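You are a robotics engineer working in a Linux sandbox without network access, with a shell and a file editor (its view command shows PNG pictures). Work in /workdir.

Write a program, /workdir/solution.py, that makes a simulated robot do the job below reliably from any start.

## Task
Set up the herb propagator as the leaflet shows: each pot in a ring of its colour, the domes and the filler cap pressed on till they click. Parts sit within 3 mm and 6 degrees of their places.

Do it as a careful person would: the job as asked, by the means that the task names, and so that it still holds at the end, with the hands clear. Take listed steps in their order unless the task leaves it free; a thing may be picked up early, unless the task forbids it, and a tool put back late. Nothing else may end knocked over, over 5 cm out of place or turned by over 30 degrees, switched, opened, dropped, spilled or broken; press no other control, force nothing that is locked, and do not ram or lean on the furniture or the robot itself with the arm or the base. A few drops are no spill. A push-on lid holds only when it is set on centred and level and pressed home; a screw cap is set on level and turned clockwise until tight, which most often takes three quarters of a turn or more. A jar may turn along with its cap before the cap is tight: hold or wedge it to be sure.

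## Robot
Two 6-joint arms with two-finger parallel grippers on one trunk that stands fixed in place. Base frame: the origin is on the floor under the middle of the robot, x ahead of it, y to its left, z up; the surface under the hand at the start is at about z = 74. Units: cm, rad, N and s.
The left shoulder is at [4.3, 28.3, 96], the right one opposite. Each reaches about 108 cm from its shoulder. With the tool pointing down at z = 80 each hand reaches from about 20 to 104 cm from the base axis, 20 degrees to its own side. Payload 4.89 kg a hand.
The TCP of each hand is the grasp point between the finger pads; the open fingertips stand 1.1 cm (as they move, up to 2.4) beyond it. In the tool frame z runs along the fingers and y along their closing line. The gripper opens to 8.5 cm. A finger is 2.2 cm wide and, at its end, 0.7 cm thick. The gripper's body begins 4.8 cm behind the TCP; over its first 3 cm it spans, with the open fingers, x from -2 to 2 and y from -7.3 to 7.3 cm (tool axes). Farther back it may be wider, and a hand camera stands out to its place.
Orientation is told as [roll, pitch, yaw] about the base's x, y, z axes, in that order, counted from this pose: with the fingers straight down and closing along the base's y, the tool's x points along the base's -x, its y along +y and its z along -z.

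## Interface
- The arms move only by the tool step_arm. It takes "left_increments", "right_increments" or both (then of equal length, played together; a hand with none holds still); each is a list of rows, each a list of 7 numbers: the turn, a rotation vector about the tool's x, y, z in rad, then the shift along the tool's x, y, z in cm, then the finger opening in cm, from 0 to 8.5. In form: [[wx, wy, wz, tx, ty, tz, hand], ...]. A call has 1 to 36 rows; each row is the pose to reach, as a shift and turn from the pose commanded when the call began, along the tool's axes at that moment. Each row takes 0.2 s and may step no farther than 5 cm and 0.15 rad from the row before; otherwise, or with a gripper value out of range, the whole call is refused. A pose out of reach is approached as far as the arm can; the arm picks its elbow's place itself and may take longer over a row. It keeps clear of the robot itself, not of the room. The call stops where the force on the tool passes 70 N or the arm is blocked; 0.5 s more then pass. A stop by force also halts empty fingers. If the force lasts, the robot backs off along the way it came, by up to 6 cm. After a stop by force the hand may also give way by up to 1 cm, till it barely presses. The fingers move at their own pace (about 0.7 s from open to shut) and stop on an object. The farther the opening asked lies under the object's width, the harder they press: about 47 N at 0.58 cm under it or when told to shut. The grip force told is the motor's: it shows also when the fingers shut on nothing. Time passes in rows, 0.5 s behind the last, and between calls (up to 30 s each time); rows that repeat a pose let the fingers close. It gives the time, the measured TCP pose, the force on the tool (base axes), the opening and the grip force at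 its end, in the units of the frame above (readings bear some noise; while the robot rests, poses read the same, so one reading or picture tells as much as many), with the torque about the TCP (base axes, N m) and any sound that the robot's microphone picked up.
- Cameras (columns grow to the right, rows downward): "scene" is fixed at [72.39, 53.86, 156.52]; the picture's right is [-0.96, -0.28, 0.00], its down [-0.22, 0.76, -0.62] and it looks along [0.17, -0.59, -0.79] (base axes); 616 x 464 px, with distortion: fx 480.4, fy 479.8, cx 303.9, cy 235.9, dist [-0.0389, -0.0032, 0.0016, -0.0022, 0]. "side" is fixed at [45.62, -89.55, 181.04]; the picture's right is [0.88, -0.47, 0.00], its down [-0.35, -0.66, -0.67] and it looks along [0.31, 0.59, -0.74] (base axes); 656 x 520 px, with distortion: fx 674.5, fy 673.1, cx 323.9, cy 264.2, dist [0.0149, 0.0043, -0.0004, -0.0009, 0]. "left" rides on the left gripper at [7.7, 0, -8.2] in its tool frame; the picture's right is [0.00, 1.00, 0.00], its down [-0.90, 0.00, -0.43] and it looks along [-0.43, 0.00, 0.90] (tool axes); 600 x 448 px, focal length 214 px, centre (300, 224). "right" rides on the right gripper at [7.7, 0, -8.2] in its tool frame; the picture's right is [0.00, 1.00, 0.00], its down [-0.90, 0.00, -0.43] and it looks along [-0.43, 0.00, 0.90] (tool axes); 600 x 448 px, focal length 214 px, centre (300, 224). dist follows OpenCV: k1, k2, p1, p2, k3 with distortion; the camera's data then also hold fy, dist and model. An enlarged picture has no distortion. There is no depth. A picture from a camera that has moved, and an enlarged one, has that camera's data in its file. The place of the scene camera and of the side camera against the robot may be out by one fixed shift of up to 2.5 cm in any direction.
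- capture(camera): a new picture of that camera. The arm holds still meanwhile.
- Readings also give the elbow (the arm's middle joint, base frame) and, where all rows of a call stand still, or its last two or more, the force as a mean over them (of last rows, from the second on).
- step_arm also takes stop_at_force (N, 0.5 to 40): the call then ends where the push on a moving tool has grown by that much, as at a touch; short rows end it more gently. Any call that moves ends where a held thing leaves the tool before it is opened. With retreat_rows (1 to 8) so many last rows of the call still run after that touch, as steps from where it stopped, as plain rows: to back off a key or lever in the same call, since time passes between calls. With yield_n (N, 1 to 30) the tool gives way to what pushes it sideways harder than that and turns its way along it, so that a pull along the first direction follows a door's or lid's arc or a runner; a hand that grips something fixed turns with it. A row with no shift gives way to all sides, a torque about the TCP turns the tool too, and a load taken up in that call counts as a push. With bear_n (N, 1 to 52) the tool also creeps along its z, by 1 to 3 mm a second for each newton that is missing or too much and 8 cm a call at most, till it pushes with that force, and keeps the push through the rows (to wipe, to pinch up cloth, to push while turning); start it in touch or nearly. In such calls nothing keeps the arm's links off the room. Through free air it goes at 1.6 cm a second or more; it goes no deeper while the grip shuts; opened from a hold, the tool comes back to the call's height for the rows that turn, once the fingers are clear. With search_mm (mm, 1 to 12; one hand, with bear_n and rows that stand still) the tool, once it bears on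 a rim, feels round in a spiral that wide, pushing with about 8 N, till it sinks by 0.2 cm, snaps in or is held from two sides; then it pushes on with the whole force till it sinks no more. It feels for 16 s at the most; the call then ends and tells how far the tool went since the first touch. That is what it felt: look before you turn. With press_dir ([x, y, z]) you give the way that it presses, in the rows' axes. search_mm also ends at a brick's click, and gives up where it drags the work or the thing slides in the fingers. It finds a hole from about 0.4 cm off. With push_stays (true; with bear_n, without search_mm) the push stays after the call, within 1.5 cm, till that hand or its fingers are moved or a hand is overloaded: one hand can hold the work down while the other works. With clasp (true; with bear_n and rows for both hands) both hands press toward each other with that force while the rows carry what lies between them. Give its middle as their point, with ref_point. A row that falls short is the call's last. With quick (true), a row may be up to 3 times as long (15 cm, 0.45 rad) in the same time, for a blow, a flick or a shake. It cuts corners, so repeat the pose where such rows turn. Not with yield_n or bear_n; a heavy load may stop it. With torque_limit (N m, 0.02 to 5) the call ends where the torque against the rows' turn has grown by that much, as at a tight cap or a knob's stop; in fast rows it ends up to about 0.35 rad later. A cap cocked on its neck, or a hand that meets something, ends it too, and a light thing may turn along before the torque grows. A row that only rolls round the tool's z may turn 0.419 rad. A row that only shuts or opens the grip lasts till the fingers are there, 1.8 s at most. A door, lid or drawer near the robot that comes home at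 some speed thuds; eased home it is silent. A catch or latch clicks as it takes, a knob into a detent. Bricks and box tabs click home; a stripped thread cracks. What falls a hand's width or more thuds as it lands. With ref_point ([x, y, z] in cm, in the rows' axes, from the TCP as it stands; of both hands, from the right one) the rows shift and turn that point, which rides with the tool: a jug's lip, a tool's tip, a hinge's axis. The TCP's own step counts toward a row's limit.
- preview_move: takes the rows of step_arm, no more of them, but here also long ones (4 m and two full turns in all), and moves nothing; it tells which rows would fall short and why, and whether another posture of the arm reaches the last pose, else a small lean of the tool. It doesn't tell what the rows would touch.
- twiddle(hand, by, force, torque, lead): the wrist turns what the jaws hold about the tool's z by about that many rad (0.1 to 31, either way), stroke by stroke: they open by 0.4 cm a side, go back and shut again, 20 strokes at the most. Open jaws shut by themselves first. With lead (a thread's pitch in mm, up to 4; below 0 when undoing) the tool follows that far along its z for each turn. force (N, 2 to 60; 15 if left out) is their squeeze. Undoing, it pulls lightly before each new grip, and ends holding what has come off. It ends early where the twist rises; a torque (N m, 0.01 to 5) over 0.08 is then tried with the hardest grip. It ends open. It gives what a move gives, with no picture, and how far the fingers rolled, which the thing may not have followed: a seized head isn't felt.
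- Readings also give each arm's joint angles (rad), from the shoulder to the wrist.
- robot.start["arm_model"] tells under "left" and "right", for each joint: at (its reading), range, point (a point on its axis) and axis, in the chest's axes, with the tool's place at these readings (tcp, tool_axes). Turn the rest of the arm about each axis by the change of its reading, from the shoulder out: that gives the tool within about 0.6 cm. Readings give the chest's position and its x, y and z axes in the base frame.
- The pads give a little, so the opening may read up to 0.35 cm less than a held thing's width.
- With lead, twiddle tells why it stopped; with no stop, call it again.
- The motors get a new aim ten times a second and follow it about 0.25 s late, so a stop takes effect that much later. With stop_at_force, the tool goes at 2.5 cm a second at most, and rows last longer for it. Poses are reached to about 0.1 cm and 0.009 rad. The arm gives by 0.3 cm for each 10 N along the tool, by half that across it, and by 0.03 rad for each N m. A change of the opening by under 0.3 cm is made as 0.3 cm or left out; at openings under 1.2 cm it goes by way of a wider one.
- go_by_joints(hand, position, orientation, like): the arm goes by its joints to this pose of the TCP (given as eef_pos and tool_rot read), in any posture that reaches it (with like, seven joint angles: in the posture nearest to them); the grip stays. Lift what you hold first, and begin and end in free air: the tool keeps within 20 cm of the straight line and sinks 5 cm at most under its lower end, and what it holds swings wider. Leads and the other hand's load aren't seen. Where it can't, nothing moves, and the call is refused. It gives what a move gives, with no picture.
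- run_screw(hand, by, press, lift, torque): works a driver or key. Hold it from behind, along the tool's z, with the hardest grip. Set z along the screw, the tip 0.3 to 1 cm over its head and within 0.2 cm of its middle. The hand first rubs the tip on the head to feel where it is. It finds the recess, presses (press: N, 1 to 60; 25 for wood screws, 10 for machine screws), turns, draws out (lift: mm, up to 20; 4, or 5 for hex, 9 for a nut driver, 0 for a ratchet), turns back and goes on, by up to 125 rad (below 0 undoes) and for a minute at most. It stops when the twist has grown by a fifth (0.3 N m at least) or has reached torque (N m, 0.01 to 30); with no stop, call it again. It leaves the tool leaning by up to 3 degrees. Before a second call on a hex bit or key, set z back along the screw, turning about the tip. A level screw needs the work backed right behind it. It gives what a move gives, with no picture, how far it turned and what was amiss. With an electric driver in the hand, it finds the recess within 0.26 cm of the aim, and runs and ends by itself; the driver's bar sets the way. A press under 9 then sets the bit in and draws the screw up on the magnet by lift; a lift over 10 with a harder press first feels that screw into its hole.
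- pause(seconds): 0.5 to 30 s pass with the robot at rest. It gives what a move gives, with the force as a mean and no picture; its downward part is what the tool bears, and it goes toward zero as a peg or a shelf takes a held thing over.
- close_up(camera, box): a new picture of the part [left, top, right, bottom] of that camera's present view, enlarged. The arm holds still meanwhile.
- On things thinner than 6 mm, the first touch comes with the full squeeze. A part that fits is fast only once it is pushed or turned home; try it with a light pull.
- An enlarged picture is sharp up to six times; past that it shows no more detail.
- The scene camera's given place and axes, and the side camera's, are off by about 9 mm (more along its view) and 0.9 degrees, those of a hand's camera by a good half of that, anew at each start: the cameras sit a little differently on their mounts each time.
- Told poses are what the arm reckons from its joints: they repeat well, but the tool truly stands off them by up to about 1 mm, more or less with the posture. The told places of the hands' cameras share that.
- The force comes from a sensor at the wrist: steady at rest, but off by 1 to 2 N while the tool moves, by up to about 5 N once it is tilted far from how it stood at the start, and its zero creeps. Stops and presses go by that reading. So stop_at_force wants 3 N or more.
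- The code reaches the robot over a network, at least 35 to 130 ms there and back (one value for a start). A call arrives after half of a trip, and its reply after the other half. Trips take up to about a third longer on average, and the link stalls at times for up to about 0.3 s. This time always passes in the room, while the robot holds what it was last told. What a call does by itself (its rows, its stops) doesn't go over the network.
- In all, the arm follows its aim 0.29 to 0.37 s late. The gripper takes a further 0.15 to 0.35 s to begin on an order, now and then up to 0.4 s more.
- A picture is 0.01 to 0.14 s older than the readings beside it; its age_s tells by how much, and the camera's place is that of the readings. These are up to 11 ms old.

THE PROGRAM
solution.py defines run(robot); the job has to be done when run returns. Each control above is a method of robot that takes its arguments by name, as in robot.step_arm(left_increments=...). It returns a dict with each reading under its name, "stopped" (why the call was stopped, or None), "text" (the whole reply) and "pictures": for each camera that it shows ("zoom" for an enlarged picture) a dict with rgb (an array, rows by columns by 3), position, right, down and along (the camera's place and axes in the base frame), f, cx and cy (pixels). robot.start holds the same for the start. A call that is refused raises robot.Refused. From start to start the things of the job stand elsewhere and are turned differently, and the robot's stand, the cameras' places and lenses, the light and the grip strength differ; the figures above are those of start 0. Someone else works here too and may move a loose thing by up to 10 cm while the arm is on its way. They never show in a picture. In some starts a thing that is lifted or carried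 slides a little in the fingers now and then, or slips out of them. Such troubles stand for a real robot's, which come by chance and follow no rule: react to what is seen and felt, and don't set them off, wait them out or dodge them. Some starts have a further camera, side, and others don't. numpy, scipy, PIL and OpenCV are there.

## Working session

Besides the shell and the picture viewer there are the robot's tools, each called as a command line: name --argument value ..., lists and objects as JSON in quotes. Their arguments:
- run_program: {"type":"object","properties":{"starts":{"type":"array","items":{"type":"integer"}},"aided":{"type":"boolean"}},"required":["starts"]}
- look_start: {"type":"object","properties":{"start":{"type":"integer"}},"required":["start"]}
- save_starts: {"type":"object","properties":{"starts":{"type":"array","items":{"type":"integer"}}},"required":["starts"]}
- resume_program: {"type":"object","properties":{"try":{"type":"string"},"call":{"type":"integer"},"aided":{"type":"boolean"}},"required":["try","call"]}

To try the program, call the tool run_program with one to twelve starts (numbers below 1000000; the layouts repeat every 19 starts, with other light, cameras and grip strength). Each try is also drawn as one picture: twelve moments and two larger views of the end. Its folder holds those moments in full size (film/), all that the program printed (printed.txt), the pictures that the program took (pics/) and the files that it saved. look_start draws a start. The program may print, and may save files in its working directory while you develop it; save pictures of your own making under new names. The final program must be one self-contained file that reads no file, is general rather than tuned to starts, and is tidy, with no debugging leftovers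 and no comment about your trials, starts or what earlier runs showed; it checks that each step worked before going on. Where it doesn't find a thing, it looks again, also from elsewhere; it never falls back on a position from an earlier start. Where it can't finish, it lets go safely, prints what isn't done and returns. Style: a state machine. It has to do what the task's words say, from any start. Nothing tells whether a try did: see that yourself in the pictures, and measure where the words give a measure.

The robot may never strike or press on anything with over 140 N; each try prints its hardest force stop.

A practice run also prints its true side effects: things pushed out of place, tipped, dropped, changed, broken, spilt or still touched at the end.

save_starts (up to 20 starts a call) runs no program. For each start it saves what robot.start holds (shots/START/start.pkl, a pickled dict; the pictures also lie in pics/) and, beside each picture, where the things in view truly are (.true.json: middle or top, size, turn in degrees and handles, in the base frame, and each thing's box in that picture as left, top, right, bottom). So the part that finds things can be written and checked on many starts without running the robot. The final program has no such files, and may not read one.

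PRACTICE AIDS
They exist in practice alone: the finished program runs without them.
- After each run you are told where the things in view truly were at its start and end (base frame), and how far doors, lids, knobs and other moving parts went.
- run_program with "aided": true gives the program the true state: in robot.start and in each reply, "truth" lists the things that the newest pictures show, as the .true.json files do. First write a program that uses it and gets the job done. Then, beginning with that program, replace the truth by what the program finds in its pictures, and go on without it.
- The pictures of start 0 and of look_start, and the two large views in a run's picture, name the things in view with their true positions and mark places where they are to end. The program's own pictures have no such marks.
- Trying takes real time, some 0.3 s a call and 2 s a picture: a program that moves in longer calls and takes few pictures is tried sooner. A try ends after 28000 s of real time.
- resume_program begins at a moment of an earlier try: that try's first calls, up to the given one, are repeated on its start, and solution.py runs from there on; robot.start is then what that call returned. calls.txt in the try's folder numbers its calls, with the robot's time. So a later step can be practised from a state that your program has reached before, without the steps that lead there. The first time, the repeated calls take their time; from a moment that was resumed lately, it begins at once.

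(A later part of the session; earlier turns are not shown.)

```bash
cd /workdir && cat src/b_arm.py
```

```text
# ---------------------------------------------------------------- the arms

SIDE_OFFSET, WRIST_LINK, WRIST_TO_TCP, WRIST_RADIUS = 13.4, 10.0, 24.2, 4.6
FULL_STRETCH, ROLL_LIMIT = 81.6, 2.92
FULLY_OPEN = 8.5
MOST_ROWS = 36
STAND_OFF = 7.0


@dataclass
class Posture:
    """How an arm stands for a tool pose; joints are points along its wrist."""
    heading: float
    stretch: float
    roll: float
    joints: np.ndarray


class Arm:
    def __init__(self, robot, side):
        self.robot, self.side = robot, side
        self.base = np.add(robot.start["chest position"], robot.start["arm_model"][side]["point"][0])
        self.sign = np.sign(self.base[1])
        shot = robot.start["pictures"][side]
        self.focal, self.picture_size = shot["f"], np.array(shot["rgb"].shape[1::-1])
        self.camera = Camera()
        self.reading = robot.start
        self.opening = FULLY_OPEN
        self.clicked = False

    @property
    def pose(self):
        return Pose(np.array(self.reading[self.side + "_eef_pos"]), tool_axes(self.reading[self.side + "_tool_rot"]))

    @property
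    def force(self):
        return np.array(self.reading[self.side + "_ft_force"])

    @property
    def gap(self):
        return self.reading[self.side + "_finger_gap"]

    def holds(self, model):
        return abs(self.gap - model.width) < 0.45 and self.reading[self.side + "_grip_force"] > 4

    def posture(self, pose):
        outer = pose.at - WRIST_TO_TCP * pose.axis
        x, y, _ = outer - self.base
        heading = np.arctan2(y, x) + self.sign * np.arcsin(SIDE_OFFSET / max(np.hypot(x, y), SIDE_OFFSET))
        across = np.array([-np.sin(heading), np.cos(heading), 0.0])
        link = unit(np.cross(pose.axis, across))
        inner = outer - WRIST_LINK * link
        stretch = np.sqrt(((inner - self.base) ** 2).sum() - SIDE_OFFSET ** 2)
        joints = [outer, inner, inner - 2.4 * link] + [inner + self.sign * k * across for k in (6, 12, 17)]
        return Posture(heading, stretch, np.arctan2(link @ pose.axes[:, 1], -link @ pose.axes[:, 0]), np.array(joints))

    def angles(self, pose):
        """The tool's tilt about the base's x and y, and its spin counted the way round that the wrist can go."""
        posture, across = self.posture(pose), np.cross(pose.axis, UP)
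        tilt = across * np.arccos(np.clip(-pose.axis[2], -1, 1)) / (np.linalg.norm(across) + 1e-12)
        spin, expected = Pose(pose.at, turn(-tilt) @ pose.axes @ TOOL_DOWN).yaw, posture.heading - posture.roll
        return np.array([tilt[0], tilt[1], expected + wrap(spin - expected)])

    def leg(self, start, goal, step):
        """The poses of a straight move that starts and ends gently."""
        first, last = self.angles(start), self.angles(goal)
        angle = np.linalg.norm((last - first)[:2]) + abs((last - first)[2])
        length = max(np.linalg.norm(goal.at - start.at) / step, angle / 0.145)
        steps = np.r_[0.5, np.ones(max(int(np.ceil(length)) - 1, 0)), 0.5]
        return [Pose(start.at + share * (goal.at - start.at), tilted_axes(*(first + share * (last - first))))
                for share in np.cumsum(steps) / steps.sum()]

    def play(self, rows, **options):
        try:
            self.reading = self.robot.step_arm(**{self.side + "_increments": np.array(rows).tolist()}, **options)
        except self.robot.Refused:
            return False
        self.clicked |= bool(re.search("heard.*(snap|click)", self.reading["text"]))
        return not self.reading["stopped"]

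    def move(self, *goals, opening=None, step=4.5, **options):
        """Go through the goals in turn; False if the hand was stopped on the way."""
        self.opening = self.opening if opening is None else opening
        while goals:
            start = self.pose
            legs = [self.leg(a, b, step) for a, b in zip((start, *goals), goals)]
            path = sum(legs, [])[:MOST_ROWS]
            rows = [[*turn_vector(start.axes.T @ pose.axes), *start.local(pose.at), self.opening] for pose in path]
            if not self.play(rows, **options):
                return False
            if np.linalg.norm(self.pose.at - path[-1].at) > 1.5:
                return False
            goals = goals[(np.cumsum([len(leg) for leg in legs]) <= MOST_ROWS).sum():]
        return True

    def feel(self, *goals):
        """Go slowly and stop at a touch."""
        return self.move(*goals, step=0.45, stop_at_force=5)

    def rise(self, height):
        return self.move(self.pose.shifted(height * UP), step=2.5)

    def draw_back(self):
        return self.move(self.pose.shifted(-STAND_OFF * self.pose.axis), step=2.5)

    def grip(self, opening):
        self.opening = opening
        self.play([[0, 0, 0, 0, 0, 0, opening]])

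    def look(self, points=None):
        """A picture from the hand, enlarged round the points if any are given."""
        if points is None:
            return Picture(self.robot.capture(camera=self.side)["pictures"][self.side], self.camera, self.gap)
        size = self.picture_size
        ahead = (self.pose @ self.camera.mount).local(points)
        uv = size / 2 + self.focal * ahead[:, :2] / np.maximum(ahead[:, 2:], 1)
        half = size / 2 * np.clip(((np.ptp(uv, axis=0) + 24) / size).max(), 1 / 6, 1)
        return self.close_up(np.clip((uv.min(0) + uv.max(0)) / 2, half, size - half), half)

    def tiles(self):
        """The view beyond the fingers, in pieces that show twice the detail."""
        size = self.picture_size
        return [self.close_up(size * [x, y], size / 4) for x in (0.26, 0.74) for y in (0.26, 0.6)]

    def close_up(self, middle, half):
        box = np.round(np.r_[middle - half, middle + half]).astype(int).tolist()
        return Picture(self.robot.close_up(camera=self.side, box=box)["pictures"]["zoom"], self.camera, self.gap)

    def vantage(self, target, distance, turned, pitch, roll=0.0):
        """A pose whose camera sees the target beyond the fingers, drawn in till it is within reach."""
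        outward = unit((target - self.base) * [1, 1, 0])
        axes = tool_axes([roll, pitch, np.arctan2(outward[1], outward[0]) + 0.17 * self.sign + turned])
        sight = axes @ CAMERA_MOUNT.axes @ unit(np.array([0, -0.15, 1]))
        pose = Pose(target - distance * sight - axes @ CAMERA_MOUNT.at, axes)
        pose.at[2] = max(pose.at[2], TABLE_ABOUT + 17)
        while self.posture(pose).stretch > FULL_STRETCH - 2:
            pose = pose.shifted(-outward)
        return pose

    def rest_pose(self):
        turned = np.clip(-self.posture(self.pose).roll, -2.6, 2.6)
        return Pose(self.base + [48, 6 * self.sign, 9], tool_axes([0, 0, 0.4 * self.sign + turned]))


# ---------------------------------------------------------------- planning grips

SPINS = [place(0, 0, 0, spin) for spin in np.radians(np.arange(0, 360, 5))]
CAMERA_BEYOND_DECK = np.array([abs(spin.yaw + np.pi / 2) < 0.45 for spin in SPINS])
PITCHES = (0.2, 0.3, 0.4, 0.5, 0.6, 0.7, 0.8, 0.9, 1.0)
FINGER_PLAY = 1.3
LEAST_ROOM, AMPLE_ROOM = 0.2, 1.3
TURN_COST, SLANT_COST, REPEAT_COST = 0.08, 0.4, 1.5
NUDGE, RAKE_STROKE = 5.0, 10.0
EASY_REACH, FAR_OFF = 90.0, 102.0


def hand_solids(width, opening):
    """The hand as it closes from an opening on a part's width."""
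    fingers = [solid.placed(place(0, 0, fingertip(width) - fingertip(opening))) for solid in finger_solids(opening)]
    camera = block(4.0, 4.0, -3.6, 0.6).placed(Pose(CAMERA_MOUNT.at, turn([0, -CAMERA_SLANT, 0])))
    return fingers + [camera, block(2.4, 3.6, -13.2, -8.6, x=-4.8), cylinder(WRIST_RADIUS, -20, -12)]


@lru_cache
def hand_points(width, opening):
    return np.vstack([solid.surface(0.55 if solid.half.min() < 0.5 else 1.2) for solid in hand_solids(width, opening)])


def pinch(model, pitch):
    """The tool's pose on a part's axis, the pads as far down their band as they may go."""
    axes = tool_axes([0, pitch, 0])
    height = model.band[0] + min(PAD_HALF_WIDTH * abs(np.sin(pitch)), 0.3 * np.ptp(model.band))
    return Pose(height * UP - fingertip(model.width) * axes[:, 2], axes)


@dataclass
class Site:
    """A part's pose with what is round it and under it.

    failed holds the tool's axes in the grips that failed there, allowed the spins that may be used.
    """
    pose: Pose
    obstacles: list
    floor: float
    failed: tuple = ()
    allowed: np.ndarray = True


def spin_costs(arm, anchor, tool, points, site):
    """For each spin of the tool about the anchor's axis: its cost in room, reach and slant, and the wrist's roll."""
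    poses = [anchor @ spin @ tool for spin in SPINS]
    postures = [arm.posture(pose) for pose in poses]
    rolls = np.array([posture.roll for posture in postures])
    stretch = np.array([max(posture.stretch, arm.posture(pose.shifted(10 * UP)).stretch)
                        for pose, posture in zip(poses, postures)])
    slant = np.array([np.pi - pose.lean for pose in poses])
    level = np.array([abs(pose.axes[2, 1]) < 0.35 for pose in poses])
    within_reach = (np.abs(rolls) < ROLL_LIMIT) & (stretch < FULL_STRETCH - 0.4)
    usable = np.flatnonzero(within_reach & (slant < 1.05) & level & site.allowed)
    costs = np.full(len(SPINS), np.inf)
    if len(usable):
        cloud = np.array([np.vstack([poses[k].point(points), postures[k].joints]) for k in usable])
        girth = np.r_[np.zeros(len(points)), np.full(cloud.shape[1] - len(points), WRIST_RADIUS)]
        lowest = (cloud[..., 2] - girth).min(0)
        room = [(cloud[..., 2] - girth).min(1) - site.floor]
        for solid in site.obstacles:
            low = lowest < solid.top + AMPLE_ROOM
            if low.any():
                room.append((solid.distance(cloud[:, low]) - girth[low]).min(1))
        tight = (np.maximum(AMPLE_ROOM - np.array(room), 0) ** 2).sum(0) + 0.3 * ramp(stretch[usable], 78, FULL_STRETCH)
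        costs[usable] = np.where(np.min(room, axis=0) > LEAST_ROOM, tight + SLANT_COST * slant[usable], np.inf)
    for axes in site.failed:
        costs += [REPEAT_COST * (np.trace(axes.T @ pose.axes) > 2.85) for pose in poses]
    return costs, rolls


@dataclass
class Grip:
    """tool is the hand's pose in the part's frame, spin the turn that the part is given for its place.

    With next_grip, the part is brought to the meeting pose and handed to the other arm.
    """
    arm: Arm
    tool: Pose
    spin: Pose
    cost: float
    next_grip: "Grip" = None
    meeting: Pose = None


def plan_grip(arm, model, start, goal):
    """The roomiest way for an arm to take a part from one site to another, or None."""
    points, handle = hand_points(model.width, model.width + FINGER_PLAY), place(model.grip_x, 0, 0)
    roll_now, best = arm.posture(arm.pose).roll, None
    for pitch in PITCHES + tuple(-pitch for pitch in PITCHES if max(start.pose.lean, goal.pose.lean) > 0.5):
        if best and best.cost < SLANT_COST * (abs(pitch) + abs(start.pose.lean - abs(pitch))):
            continue
        tool = pinch(model, pitch)
        taking, take_rolls = spin_costs(arm, start.pose @ handle, tool, points, start)
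        if np.isinf(taking).all():
            continue
        putting, put_rolls = spin_costs(arm, goal.pose @ handle, tool, points, goal)
        total = 0.3 * (pitch < 0) + (taking + TURN_COST * np.abs(take_rolls - roll_now))[:, None] + putting
        total += TURN_COST * np.abs(take_rolls[:, None] - put_rolls)
        if model is DECK:
            total[~np.eye(len(SPINS), dtype=bool)] = np.inf
        take, put = np.unravel_index(total.argmin(), total.shape)
        if total[take, put] < (best.cost if best else np.inf):
            best = Grip(arm, handle @ SPINS[take] @ tool, SPINS[put] @ SPINS[take].inverse(), total[take, put])
    return best


def waist_grips(arm, model, start):
    """The ways in which an arm can lift a fallen part by its waist, roomiest first."""
    points, grips = hand_points(model.width, model.width + FINGER_PLAY), []
    deepest = np.clip(start.pose.point(model.waist * UP)[2] - start.floor - 1.2, 0.25, 0.9)
    for pitch in np.outer(np.arange(1.2, 3.0, 0.2), [1, -1]).ravel():
        axes = tool_axes([0, pitch, 0])
        by_the_rim = (-0.4,) if model is DOME and abs(pitch) > 2.1 else ()
        for beyond in dict.fromkeys((deepest, 0.25, *by_the_rim)):
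            tool = Pose(model.waist * UP + (beyond - fingertip(model.width)) * axes[:, 2], axes)
            costs = spin_costs(arm, start.pose, tool, points, start)[0] + 0.6 * abs(pitch) + 2 * (deepest - beyond)
            if np.isfinite(costs.min()):
                grips.append(Grip(arm, SPINS[costs.argmin()] @ tool, SPINS[0], costs.min()))
                break
    return sorted(grips, key=lambda grip: grip.cost)


def meeting_pose(giver, giving, taking, point):
    """The part's pose at which two tools reach down to it in a V, each from its own side."""
    down, across = unit(giving.axis + taking.axis), unit(giving.axis - taking.axis)
    axes = np.diag([giver.sign, -giver.sign, -1]) @ np.array([np.cross(across, down), across, down])
    return Pose(point - axes @ taking.at, axes)


def plan_hand_over(giver, taker, model, start, goal, point):
    """A way for one arm to lift a fallen part and for the other to take it over at a point, or None."""
    opening = model.width + FINGER_PLAY
    points = hand_points(model.width, opening)
    front = points[points[:, 2] > -12]
    for grip in waist_grips(giver, model, start)[:4]:
        hand = [solid.placed(grip.tool) for solid in hand_solids(model.width, opening)]
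        options = []
        for pitch in PITCHES[:7]:
            tool = pinch(model, pitch)
            putting = spin_costs(taker, goal.pose, tool, points, goal)[0]
            for spin in SPINS[::2] if np.isfinite(putting.min()) else ():
                taking = spin @ tool
                between = np.arccos(taking.axis @ grip.tool.axis)
                if not 1.0 < between < 2.6:
                    continue
                meeting = meeting_pose(giver, grip.tool, taking, point)
                roll = max(abs(giver.posture(meeting @ grip.tool).roll), abs(taker.posture(meeting @ taking).roll))
                parting = [0 * UP] + [way * k for way in (grip.tool.axis, -taking.axis) for k in (1.5, 3.0)]
                cloud = np.vstack([taking.point(front) + shift for shift in parting])
                room = min(solid.distance(cloud).min() for solid in hand)
                if room > 0.5 and roll < ROLL_LIMIT - 0.3:
                    cost = grip.cost + putting.min() + 2 * max(AMPLE_ROOM - room, 0) ** 2 + 0.3 * between
                    second = Grip(taker, taking, SPINS[putting.argmin()] @ spin.inverse(), cost)
                    options.append(Grip(giver, grip.tool, grip.spin, cost, second, meeting))
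        if options:
            return min(options, key=lambda option: option.cost)
    return None


def poke(pitch):
    """The tool's pose with the lower edge of the shut fingertips at the origin."""
    axes = tool_axes([0, pitch, 0])
    return Pose(-axes @ [0.25 - PAD_HALF_WIDTH, 0, fingertip(0)], axes)


def plan_press(arm, site):
    """The tool's pose for pressing down on a site, or None."""
    roll_now, options = arm.posture(arm.pose).roll, []
    for pitch in PITCHES[:6]:
        costs, rolls = spin_costs(arm, site.pose, poke(pitch), hand_points(0, 0), site)
        costs += 1.1 * pitch + 0.15 * np.abs(rolls - roll_now)
        options.append((costs.min(), site.pose @ SPINS[costs.argmin()] @ poke(pitch)))
    cost, pose = min(options, key=lambda option: option[0])
    return pose if np.isfinite(cost) else None


def plan_nudge(arm, model, site):
    """The tool's pose and the shift with which to push a part somewhere roomier and nearer, or None."""
    surface, middle = site.pose.point(model.surface(1.0)), model.middle(site.pose)
    beside = Site(site.pose, site.obstacles + model.placed(site.pose), site.floor, site.failed)
    height, options = max(site.floor, surface[:, 2].min()) + 0.6, []
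    for way in lathe((1, 0), count=24):
        behind = ((middle - surface) @ way).max() + 1.8
        start, shift = Pose(np.r_[(middle - behind * way)[:2], height]), (NUDGE + 1) * way
        before, after = (max(flat_distance(spot, arm.base), EASY_REACH) for spot in (middle, middle + shift))
        if after > before + 0.3 or middle[0] + shift[0] < WORK_AREA[0, 0, 0] + 8:
            continue
        room = [min(solid.distance(surface + k * way).min() for solid in site.obstacles) for k in (1.5, 3.0, NUDGE)]
        for pitch in (0.2, 0.5, 0.8, 1.0) if min(room) > -0.2 else ():
            costs = spin_costs(arm, start, poke(pitch), hand_points(0, 0), beside)[0]
            if np.isfinite(costs.min()):
                costs += spin_costs(arm, start.shifted(shift), poke(pitch), hand_points(0, 0), site)[0]
            if np.isfinite(costs.min()):
                cost = 0.3 * costs.min() - min(np.mean(room), 3) + 0.4 * after
                options.append((cost, start @ SPINS[costs.argmin()] @ poke(pitch), shift))
                break
    return min(options, key=lambda option: option[0])[1:] if options else None


def rake_poses(arm, model, site):
    """The float's poses, most crosswise first, from which a stroke along its x draws a part nearer."""
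    surface, middle = site.pose.point(model.surface(1.0)), model.middle(site.pose)
    inward = unit((arm.base - middle) * [1, 1, 0])
    for angle in np.outer((0.6, 0.8, 0.95, 1.1, 1.2, 1.3), (1, -1)).ravel():
        way, along = turn(angle * UP) @ inward, turn((angle - np.sign(angle) * np.pi / 2) * UP) @ inward
        path = surface + np.linspace(0.2, 1, 5)[:, None, None] * RAKE_STROKE * way
        if all(solid.distance(path).min() > 0 for solid in site.obstacles):
            behind, axis = ((middle - surface) @ way).max() + 0.9, unit(along + 0.3 * UP)
            foot = np.r_[(middle - behind * way - 1.3 * along)[:2], site.floor + 0.7]
            yield Pose(foot, np.column_stack([way, np.cross(axis, way), axis]))
```

```bash
cd /workdir && sed -n 1,450p src/c_job.py
```

```text
# ---------------------------------------------------------------- the job

HOVER, NEIGHBOUR_GAP = 2.0, 3.5
ARM_STIFFNESS = np.array([40.0, 40.0, 16.0])
PRESS_FORCES = (20, 31, 42, 53)
MOST_TRIES, MOST_FAILURES, MOST_SEARCHES, MOST_NUDGES, MOST_ROUNDS = 10, 3, 4, 4, 220
GOOD_FIT, SURE_FIT, POOR_FIT = 0.5, 0.6, 0.35
UPRIGHT = (1.0, 1.0, 0.25, 0.003, 0.003, 0.001)
STANDING = (1.0, 1.0, 0.01, 0.003, 0.003, 0.001)
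SEATED = (0.3, 0.3, 0.15, 0.01, 0.01, 0.001)
FALLEN = (1.0, 1.0, 0.25, 0.05, 0.05, 0.05)
ANY_WAY = (1.0, 1.0, 1.0, 0.3, 0.3, 0.3)
SEARCH_SPOTS = ((82, 30), (98, 35), (80, 5), (78, 52), (102, 12), (102, 55), (66, 25))
CALIBRATION_VIEWS = ((-2.8, 0.7), (-2.8, 0.0), (-1.6, 0.1, 0.35), (-0.3, -0.3), (1.4, 0.1, -0.35))
THREE_SIDES = ((-1.5, 0.2, 0.4), (-2.7, 0.0), (-2.7, 0.75))


@dataclass(eq=False)
class Part:
    """A part that is not in its place yet, and from how far it was last measured."""
    model: Model
    pose: Pose
    seen_from: float = 0.0

    @property
    def middle(self):
        return self.model.middle(self.pose)

    @property
    def solids(self):
        return self.model.placed(self.pose)

    @property
    def slack(self):
        return FALLEN if self.pose.lean > 0.1 or self.model is DECK else UPRIGHT


@dataclass(eq=False)
class Seat:
    """A place in the deck's frame; filled is where its part was seen once it was put there.

    With rakes, the part is only held there, to draw that one nearer.
    """
    model: Model
    where: str
    pose: Pose
    under: "Seat" = None
    rakes: Part = None
    filled: Pose = None
    clicked: bool = False
    tries: int = 0

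    @property
    def done(self):
        return self.filled is not None and (self.clicked or not self.model.clicks)

    @property
    def workable(self):
        return not self.done and self.tries < MOST_TRIES and (self.under is None or self.under.done)

    @property
    def target(self):
        """What goes on or into another part follows that one."""
        if self.under and self.under.filled:
            return self.pose.shifted((self.under.filled.at - self.under.pose.at) * [1, 1, 0])
        return self.pose

    def takes(self, pose):
        """Whether a part at that pose sits in this place."""
        return (flat_distance(pose.at, self.target.at) < 0.35 and abs(pose.at[2] - self.pose.at[2]) < 0.5
                and pose.lean < 0.08)


def leaflet_steps():
    deck = Seat(DECK, "in the trough", place(0, 0, 0))
    pots = [Seat(POTS[colour], f"in the {'back' if y > 0 else 'front'} {colour} ring", place(x, y, -3.0), deck)
            for colour, x, y in RINGS]
    domes = [Seat(DOME, "on the pot " + pot.where, pot.pose.shifted(4.8 * UP), pot) for pot in pots]
    tube = Seat(TUBE, "in LEVEL", place(*LEVEL, -3.2), deck)
    return [[deck], [Seat(CAP, "in FILL", place(*FILL, -0.8), deck)],
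            pots, domes, [tube], [Seat(FLOAT, "in the gauge tube", place(*LEVEL, -3.4), tube)]]


def locate(model, picture, height, screens=lambda pose: ()):
    """The best fit of the deck or the trough anywhere in a picture, or None."""
    fits = [fit(model, guess, [picture], (2, 2, 0.6, 0.01, 0.01, 0.1), 2.0, screens(guess))
            for guess in sightings(model, picture, height, 8)]
    return next((found for found in best_first(fits) if found.score > GOOD_FIT), None)


class Job:
    """The state machine: each state is a method that returns the next one."""

    def __init__(self, robot):
        self.arms = [Arm(robot, "left"), Arm(robot, "right")]
        self.steps = leaflet_steps()
        self.seats = sum(self.steps, [])
        self.table = TABLE_ABOUT
        self.base = None
        self.loose, self.holders, self.unread = [], [], []
        self.clues, self.dead_ends, self.lost_at, self.failures = [], [], [], []
        self.seat = self.part = self.grip = self.held = None
        self.rounds = self.searches = self.misses = self.nudges = 0
        self.inspected = False

    def run(self):
        state = self.find_deck
        while state:
            state = state()

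    # ------------------------------------------------------------ what is where

    @property
    def deck_is_in(self):
        return self.seats[0].done

    @property
    def floor(self):
        return self.table + TRAY_HEIGHT

    @property
    def present_step(self):
        """The places that are next in the leaflet's order."""
        return next(filter(None, ([seat for seat in step if seat.workable] for step in self.steps)), [])

    @property
    def wanted(self):
        """The kinds of part that the present step needs and that have yet to be found."""
        return [model for model in dict.fromkeys(seat.model for seat in self.present_step) if self.missing(model) > 0]

    def fitted(self, base, *without):
        """The solids of the parts that are in the deck, were that at base."""
        return [solid for seat in self.seats[1:] if seat.filled and seat not in without
                for solid in seat.model.placed(base @ seat.filled)]

    def built(self, *without):
        """The solids of the propagator as it stands."""
        if self.base is None:
            return []
        return TROUGH.placed(self.base) + DECK.placed(self.base) * self.deck_is_in + self.fitted(self.base, *without)

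    def standing(self, *without):
        return [solid for part in self.loose if part not in without for solid in part.solids]

    def obstacles(self, *without):
        return self.built(*without) + self.standing(*without) + self.holders

    def look_alikes(self):
        """The known solids whose colours a fallen part's could be taken for."""
        return TROUGH.placed(self.base) + self.fitted(self.base) + self.standing()

    def holes(self):
        """The deck's coloured rings and its holes, through which the trough shows."""
        discs = [(2.9, x, y) for _, x, y in RINGS] + [(1.3, *FILL), (1.3, *LEVEL)]
        return [cylinder(radius, -0.1, 0, x, y).placed(self.base) for radius, x, y in discs if self.deck_is_in]

    def missing(self, model):
        """How many parts of a kind are neither in their places nor known to stand elsewhere."""
        return (sum(seat.model is model and not seat.filled for seat in self.seats)
                - sum(part.model is model for part in self.loose))

    def note_parts(self, picture):
        """Bring the standing parts up to date with a picture; True if any stands in a new place."""
        propagator = block(30, 16, -LEDGE_HEIGHT, 0.6).placed(self.base)
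        screens, changed = self.built() + [propagator], False
        fallen = self.standing(*(part for part in self.loose if part.slack is UPRIGHT or part.model is DECK))
        for model in dict.fromkeys(seat.model for seat in self.seats[1:] if not seat.filled):
            look_alikes = fallen + ([] if model in (CAP, FLOAT) else screens)
            if model in POTS.values():
                look_alikes += [block(30, 16, -1, 0.5).placed(part.pose) for part in self.loose if part.model is DECK]
            for guess in sightings(model, picture, self.table + 0.3, 30):
                mark = guess.point([[0, 0, model.marks.height]])
                mistaken = any(solid.crossed(picture.eye.at, mark, beyond=True)[0] for solid in look_alikes)
                if picture.shows(mark, screens)[0] and not mistaken:
                    changed |= self.note_part(model, guess, picture, screens)
        return changed

    def note_part(self, model, guess, picture, screens):
        """Take a sighting in, unless it is far off, flat or no better than an earlier one; True if it is news."""
        sight = picture.eye.at - guess.point(model.marks.height * UP)
        distance = np.linalg.norm(sight)

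        def stale(pose):
            part = self.known(model, pose, 0.9)
            return part and part.seen_from < 1.3 * distance

        if distance > 55 or sight[2] < 0.45 * distance or stale(guess):
            return False
        found = fit(model, guess, [picture], STANDING, screens=screens)
        known = self.known(model, found.pose, 2.0)
        if found.score < (GOOD_FIT if known else SURE_FIT) or stale(found.pose):
            return False
        news = not self.known(model, found.pose, 0.6)
        if known:
            known.pose, known.seen_from = found.pose, distance
        else:
            self.add_part(Part(model, found.pose, distance))
        return news

    def note_seated(self, model, pose):
        """Mark the place as filled in which a part sits, if it sits in one."""
        local = self.base.inverse() @ pose
        for seat in self.seats[1:]:
            if seat.model is model and not seat.filled and seat.under.filled and seat.takes(local):
                seat.filled, self.searches, self.dead_ends = local, 0, []
                return True
        return False

    def known(self, model, pose, within):
        near = (part for part in self.loose if flat_distance(part.pose.at, pose.at) < within)
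        return next((part for part in near if part.model is model), None)

    def add_part(self, new):
        """A part that is seen takes the place of whatever was thought to stand there."""
        self.loose = [part for part in self.loose if (part.model is DECK) != (new.model is DECK) or
                      flat_distance(part.middle, new.middle) > 0.3 * (part.model.width + new.model.width)] + [new]

    def doubt(self, part):
        """Forget where a part is, till that place has been examined."""
        self.loose = [other for other in self.loose if other is not part]
        self.clues.append((part.model, part.middle))

    def failed(self, part):
        """The tool's axes in the tries that failed where a part lies."""
        return [pose.axes for pose in self.failures if flat_distance(pose.at, part.middle) < 3]

    def rests(self, model, pose):
        """Whether a part can lie still at that pose: on the table or on something else."""
        surface = pose.point(model.surface(0.8))
        gaps = [surface[:, 2].min() - self.floor] + [solid.distance(surface).min() for solid in self.obstacles()]
        return pose.point(model.edges)[:, 2].min() > self.table - 0.7 and min(gaps) < 0.6

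    def resting_pose(self, model, spot, pictures):
        """How pictures from several sides show a part to lie near a spot, or None; upright if that fits as well."""
        if model is DECK:
            guesses = [guess for height in (1, 4, 7) for guess in sightings(DECK, pictures[1], self.table + height, 3)]
        else:
            guesses = any_way_up(model, spot, pictures, self.look_alikes(), self.table)[:60]
        screens = self.obstacles(*(seat.under for seat in self.seats if seat.model is model))
        rough = best_first(fit(model, guess, pictures, ANY_WAY, 1.5, screens) for guess in guesses)
        fits = best_first(fit(model, found.pose, pictures, ANY_WAY, 1.0, screens) for found in rough[:8])
        found = next((found for found in fits if found.score > 0.55 and self.rests(model, found.pose)), None)
        if found and found.pose.lean < 0.7 and model is not DECK:
            foot = found.pose.point(model.height * UP) - model.height * UP
            upright = fit(model, Pose(foot), pictures, UPRIGHT, screens=screens)
            found = upright if upright.score > found.score - 0.08 else found
        return found and found.pose

    def measure(self, model, guess, slack, screens):
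        """Fit a part to a close-up; None if it isn't there."""
        found = fit(model, guess, [self.arm.look(guess.point(model.points))], slack, screens=screens)
        return found.pose if found.score > (POOR_FIT if guess.lean > 0.5 else GOOD_FIT) else None

    def measure_base(self, picture, in_front=()):
        """Bring the propagator's place up to date; False if the picture doesn't show it."""
        model, height = DECK if self.deck_is_in else TROUGH, self.table + LEDGE_HEIGHT

        def screens(base):
            return [solid for solid in (*in_front, *self.standing(), *self.fitted(base)) if solid.top > height + 0.7]

        found = fit(model, place(*self.base.at[:2], height, self.base.yaw), [picture],
                    (1, 1, 0.1, 0.004, 0.004, 0.05), 0.8, screens(self.base))
        if found.score < GOOD_FIT:
            found = locate(model, picture, height, screens)
        if found:
            self.base = found.pose
        return bool(found)

    def measure_held(self):
        """Bring the part's pose in the fingers up to date; False if the picture doesn't show it."""
        model, tool = self.seat.model, self.arm.pose
        picture = self.arm.look((tool @ self.held).point(model.points))
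        slack = (0.4, 0.1, 0.4, 0.01, 0.03, 0.01) if model is not DECK else (0.5, 0.3, 0.5, 0.1, 0.1, 0.1)
        found = fit(model, picture.tool @ self.held, [picture], slack, frame=tool.axes)
        if found.score < SURE_FIT:
            pads = place(0, 0, fingertip(model.width) - 0.7)
            guesses = [pads @ Pose(slide * self.held.axis, turn([0, swing, 0])) @ pads.inverse() @ self.held
                       for swing in (-0.4, -0.2, 0, 0.2, 0.4) for slide in (0, -0.7)]
            fits = [fit(model, picture.tool @ guess, [picture], slack, 1.0, frame=tool.axes) for guess in guesses]
            better = [slid for slid in fits if slid.score > GOOD_FIT and slid.matched.sum() > 1.3 * found.matched.sum()]
            found = best_first([found, *better])[0]
        if found.score > POOR_FIT:
            self.held = picture.tool.inverse() @ found.pose
        return found.score > POOR_FIT

    def unseated(self, pictures, least_seen=0):
        """The filled places whose topmost part the pictures don't show sitting there."""
        places = []
        for seat in self.seats[1:]:
            if seat.filled and not any(other.under is seat and other.filled for other in self.seats):
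                screens = self.built(seat, seat.under)
                found = fit(seat.model, self.base @ seat.filled, pictures, UPRIGHT, screens=screens)
                sits = found.score > POOR_FIT and seat.takes(self.base.inverse() @ found.pose)
                if found.seen.sum() >= least_seen and not sits:
                    places.append(seat)
        return places

    def free_spots(self):
        """Places on the table in front of the propagator and behind it, the clearest first."""
        spots = self.base.point([[x, y, -LEDGE_HEIGHT] for y in (-14, 14) for x in (0, 9, -9)])
        room = np.min([solid.distance(spots + 3 * UP) for solid in self.obstacles()], axis=0)
        return spots[np.argsort(-np.minimum(room, 6), kind="stable")]

    def halfway_poses(self, part):
        """Where a standing part may be set down on the way to its place; the deck just comes nearer."""
        if part.model is not DECK:
            return [Pose(spot) for spot in self.free_spots()[:3] if part.slack is UPRIGHT]
        inward = unit((self.nearest_arm(part.middle).base - part.middle) * [1, 1, 0])
        poses = [part.pose.shifted(8 * turn(angle * UP) @ inward) for angle in (0, 0.5, -0.5, 1, -1)]
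        return [pose for pose in poses
                if all(solid.distance(pose.point(DECK.surface(1.0))).min() > 0.5 for solid in self.obstacles(part))]

    def on_the_deck(self, part):
        return (np.abs(self.base.local(part.middle)[:2]) < [15, 8]).all()

    def blocked(self, seat, part):
        """Whether another loose part lies on a place in the deck."""
        spot = self.base.point(seat.pose.at)
        return any(flat_distance(other.middle, spot) < 4.5 for other in self.loose if other is not part)

    # ------------------------------------------------------------ getting about

    @property
    def ready_arms(self):
        """The arms whose cameras are calibrated, the one at work first."""
        return [arm for arm in (self.arm, self.other(self.arm)) if arm.camera.calibrated]

    def other(self, arm):
        return self.arms[arm is self.arms[0]]

    def take_arm(self, arm):
        """Send the other arm to its rest if it is in the way."""
        self.arm = self.other(arm)
        if np.linalg.norm(self.arm.pose.at - self.arm.rest_pose().at) > 2:
            self.travel(self.arm.rest_pose())
        self.arm = arm

    def nearest_arm(self, spot, head_start=0.0):
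        return min(self.ready_arms, key=lambda arm: flat_distance(spot, arm.base) - head_start * (arm is self.arm))

    def take_arm_for(self, spot):
        self.take_arm(self.nearest_arm(spot, 8.0))

    def travel(self, goal, opening=None):
        """Go up, across above everything near the way, and gently down."""
        arm, start = self.arm, self.arm.pose
        points = hand_points(arm.gap // 1, arm.gap // 1)
        if self.held:
            points = np.vstack([points, self.held.point(self.seat.model.points)])
        way = np.linspace(start.at, goal.at, 30)
        span = 18 if self.held and self.seat.model is DECK else 10
        near = [solid for solid in self.obstacles() if flat_distance(way, solid.pose.at).min() < span + solid.half[0]]
        height = max([solid.top for solid in near] + [self.table + 7]) + HOVER
        up, over = (pose.shifted(max(height - pose.point(points)[:, 2].min(), 0) * UP) for pose in (start, goal))
        if up.at[2] > start.at[2] + 0.3 and not arm.move(up, step=2.5):
            return False
        if over.at[2] < goal.at[2] + 0.3:
            return arm.move(goal, opening=opening)
        return arm.move(over, opening=opening) and arm.move(goal, step=1.0, stop_at_force=15)

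    def view(self, target, distance=30.0, turned=-2.7, pitch=0.4, roll=0.0, enlarge=None):
        self.travel(self.arm.vantage(target, distance, turned, pitch, roll), FULLY_OPEN)
        return self.arm.look(enlarge)

    def search_views(self, arms):
        for x, y in SEARCH_SPOTS:
            for arm in arms:
                self.take_arm(arm)
                yield self.view(np.array([x, y * arm.sign, self.table]), 32.0)

    def hunting_views(self):
        """Views from where a part was lost, then from all over the table."""
        for spot in self.lost_at:
            self.take_arm_for(spot)
            yield self.view(spot)
        yield from self.search_views(self.ready_arms)

    def calibrate(self, deck):
        """Fit the hand camera's place together with the deck's; False if the pictures disagree."""
        camera = self.arm.camera
        pictures = [self.view(deck.at, 25.0, *angles) for angles in CALIBRATION_VIEWS]
        found = fit(DECK, deck, pictures, (2, 2, 0.1, 0.01, 0.01, 0.1), 2.0, camera=camera)
        camera.calibrated = found.score > 0.85
        if not camera.calibrated:
            camera.mount = CAMERA_MOUNT
            return False
        camera.gain = np.mean([white_gain(picture, found.pose) for picture in pictures], axis=0)
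        if self.deck_is_in:
            self.base = found.pose
        else:
            self.loose, self.table = [Part(DECK, found.pose)], found.pose.at[2] - DECK_THICKNESS - TRAY_HEIGHT
        self.unread += pictures
        return True

    def hover_over(self, model, pose, tool):
        """The tool's pose lifted till the fingertips are clear above the part."""
        top = max(pose.point(model.points)[:, 2].max(), self.table + 6)
        return tool.shifted((top + HOVER - tool.point(hand_points(model.width, model.width))[:, 2].min()) * UP)

    def let_go(self):
        arm, model = self.arm, self.seat.model
        self.part, self.held = Part(model, arm.pose @ self.held), None
        arm.grip(model.width + FINGER_PLAY)
        arm.rise(self.hover_over(model, self.part.pose, arm.pose).at[2] - arm.pose.at[2])

    def take_hold(self, pose):
        """Shut the fingers on the part at that pose; its pose in them, or None if they missed it."""
        arm, model = self.arm, self.seat.model
        arm.grip(model.width - model.squeeze)
        if not arm.holds(model):
            arm.grip(model.width + FINGER_PLAY)
            return None
        held = arm.pose.inverse() @ pose
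        return held.shifted([0, -held.point([model.grip_x, 0, model.band[0]])[1], 0])

    def seat_tool(self):
        """Where the tool has to be for the held part to be home."""
        return self.base @ self.seat.target @ self.grip.spin @ self.held.inverse()

    # ------------------------------------------------------------ planning

    def part_site(self, part, *without):
        lowest = part.pose.point(part.model.edges)[:, 2].min()
        floor = np.clip(lowest - 0.25, self.table - 0.1, self.floor) if part.pose.lean > 0.5 else self.floor
        return Site(part.pose, self.obstacles(*without), floor, self.failed(part))

    def seat_site(self, seat, part):
        goal = (self.base @ seat.target).shifted(0.6 * UP * (seat.model in POTS.values()))
        if seat is self.seats[0]:
            return Site(goal, [], self.floor, allowed=CAMERA_BEYOND_DECK)
        return Site(goal, self.obstacles(part, seat.under), self.floor)

    def plan(self, part, seat):
        """The best way to bring a part to a place, by one hand or else by both; None if there is none."""
        arms, start, goal = self.ready_arms, self.part_site(part), self.seat_site(seat, part)
        grips = [grip for arm in arms if (grip := plan_grip(arm, part.model, start, goal))]
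        if part.pose.lean > 0.5 and len(arms) == 2 and not any(grip.cost < 3 for grip in grips):
            point = np.array([self.base.at[0] - 15, 0, self.table + 19])
            ways = [plan_hand_over(*pair, part.model, start, goal, point) for pair in (arms, arms[::-1])]
            grips += filter(None, ways)
        grips.sort(key=lambda grip: grip.cost + 0.15 * (grip.arm is not self.arm) + bool(grip.next_grip))
        return grips[0] if grips else None

    def settle_on(self, part, seat):
        """Make it the next task to bring a part to a place; False if there is no way to."""
        grip = len(self.failed(part)) < MOST_FAILURES and self.plan(part, seat)
        if grip:
```

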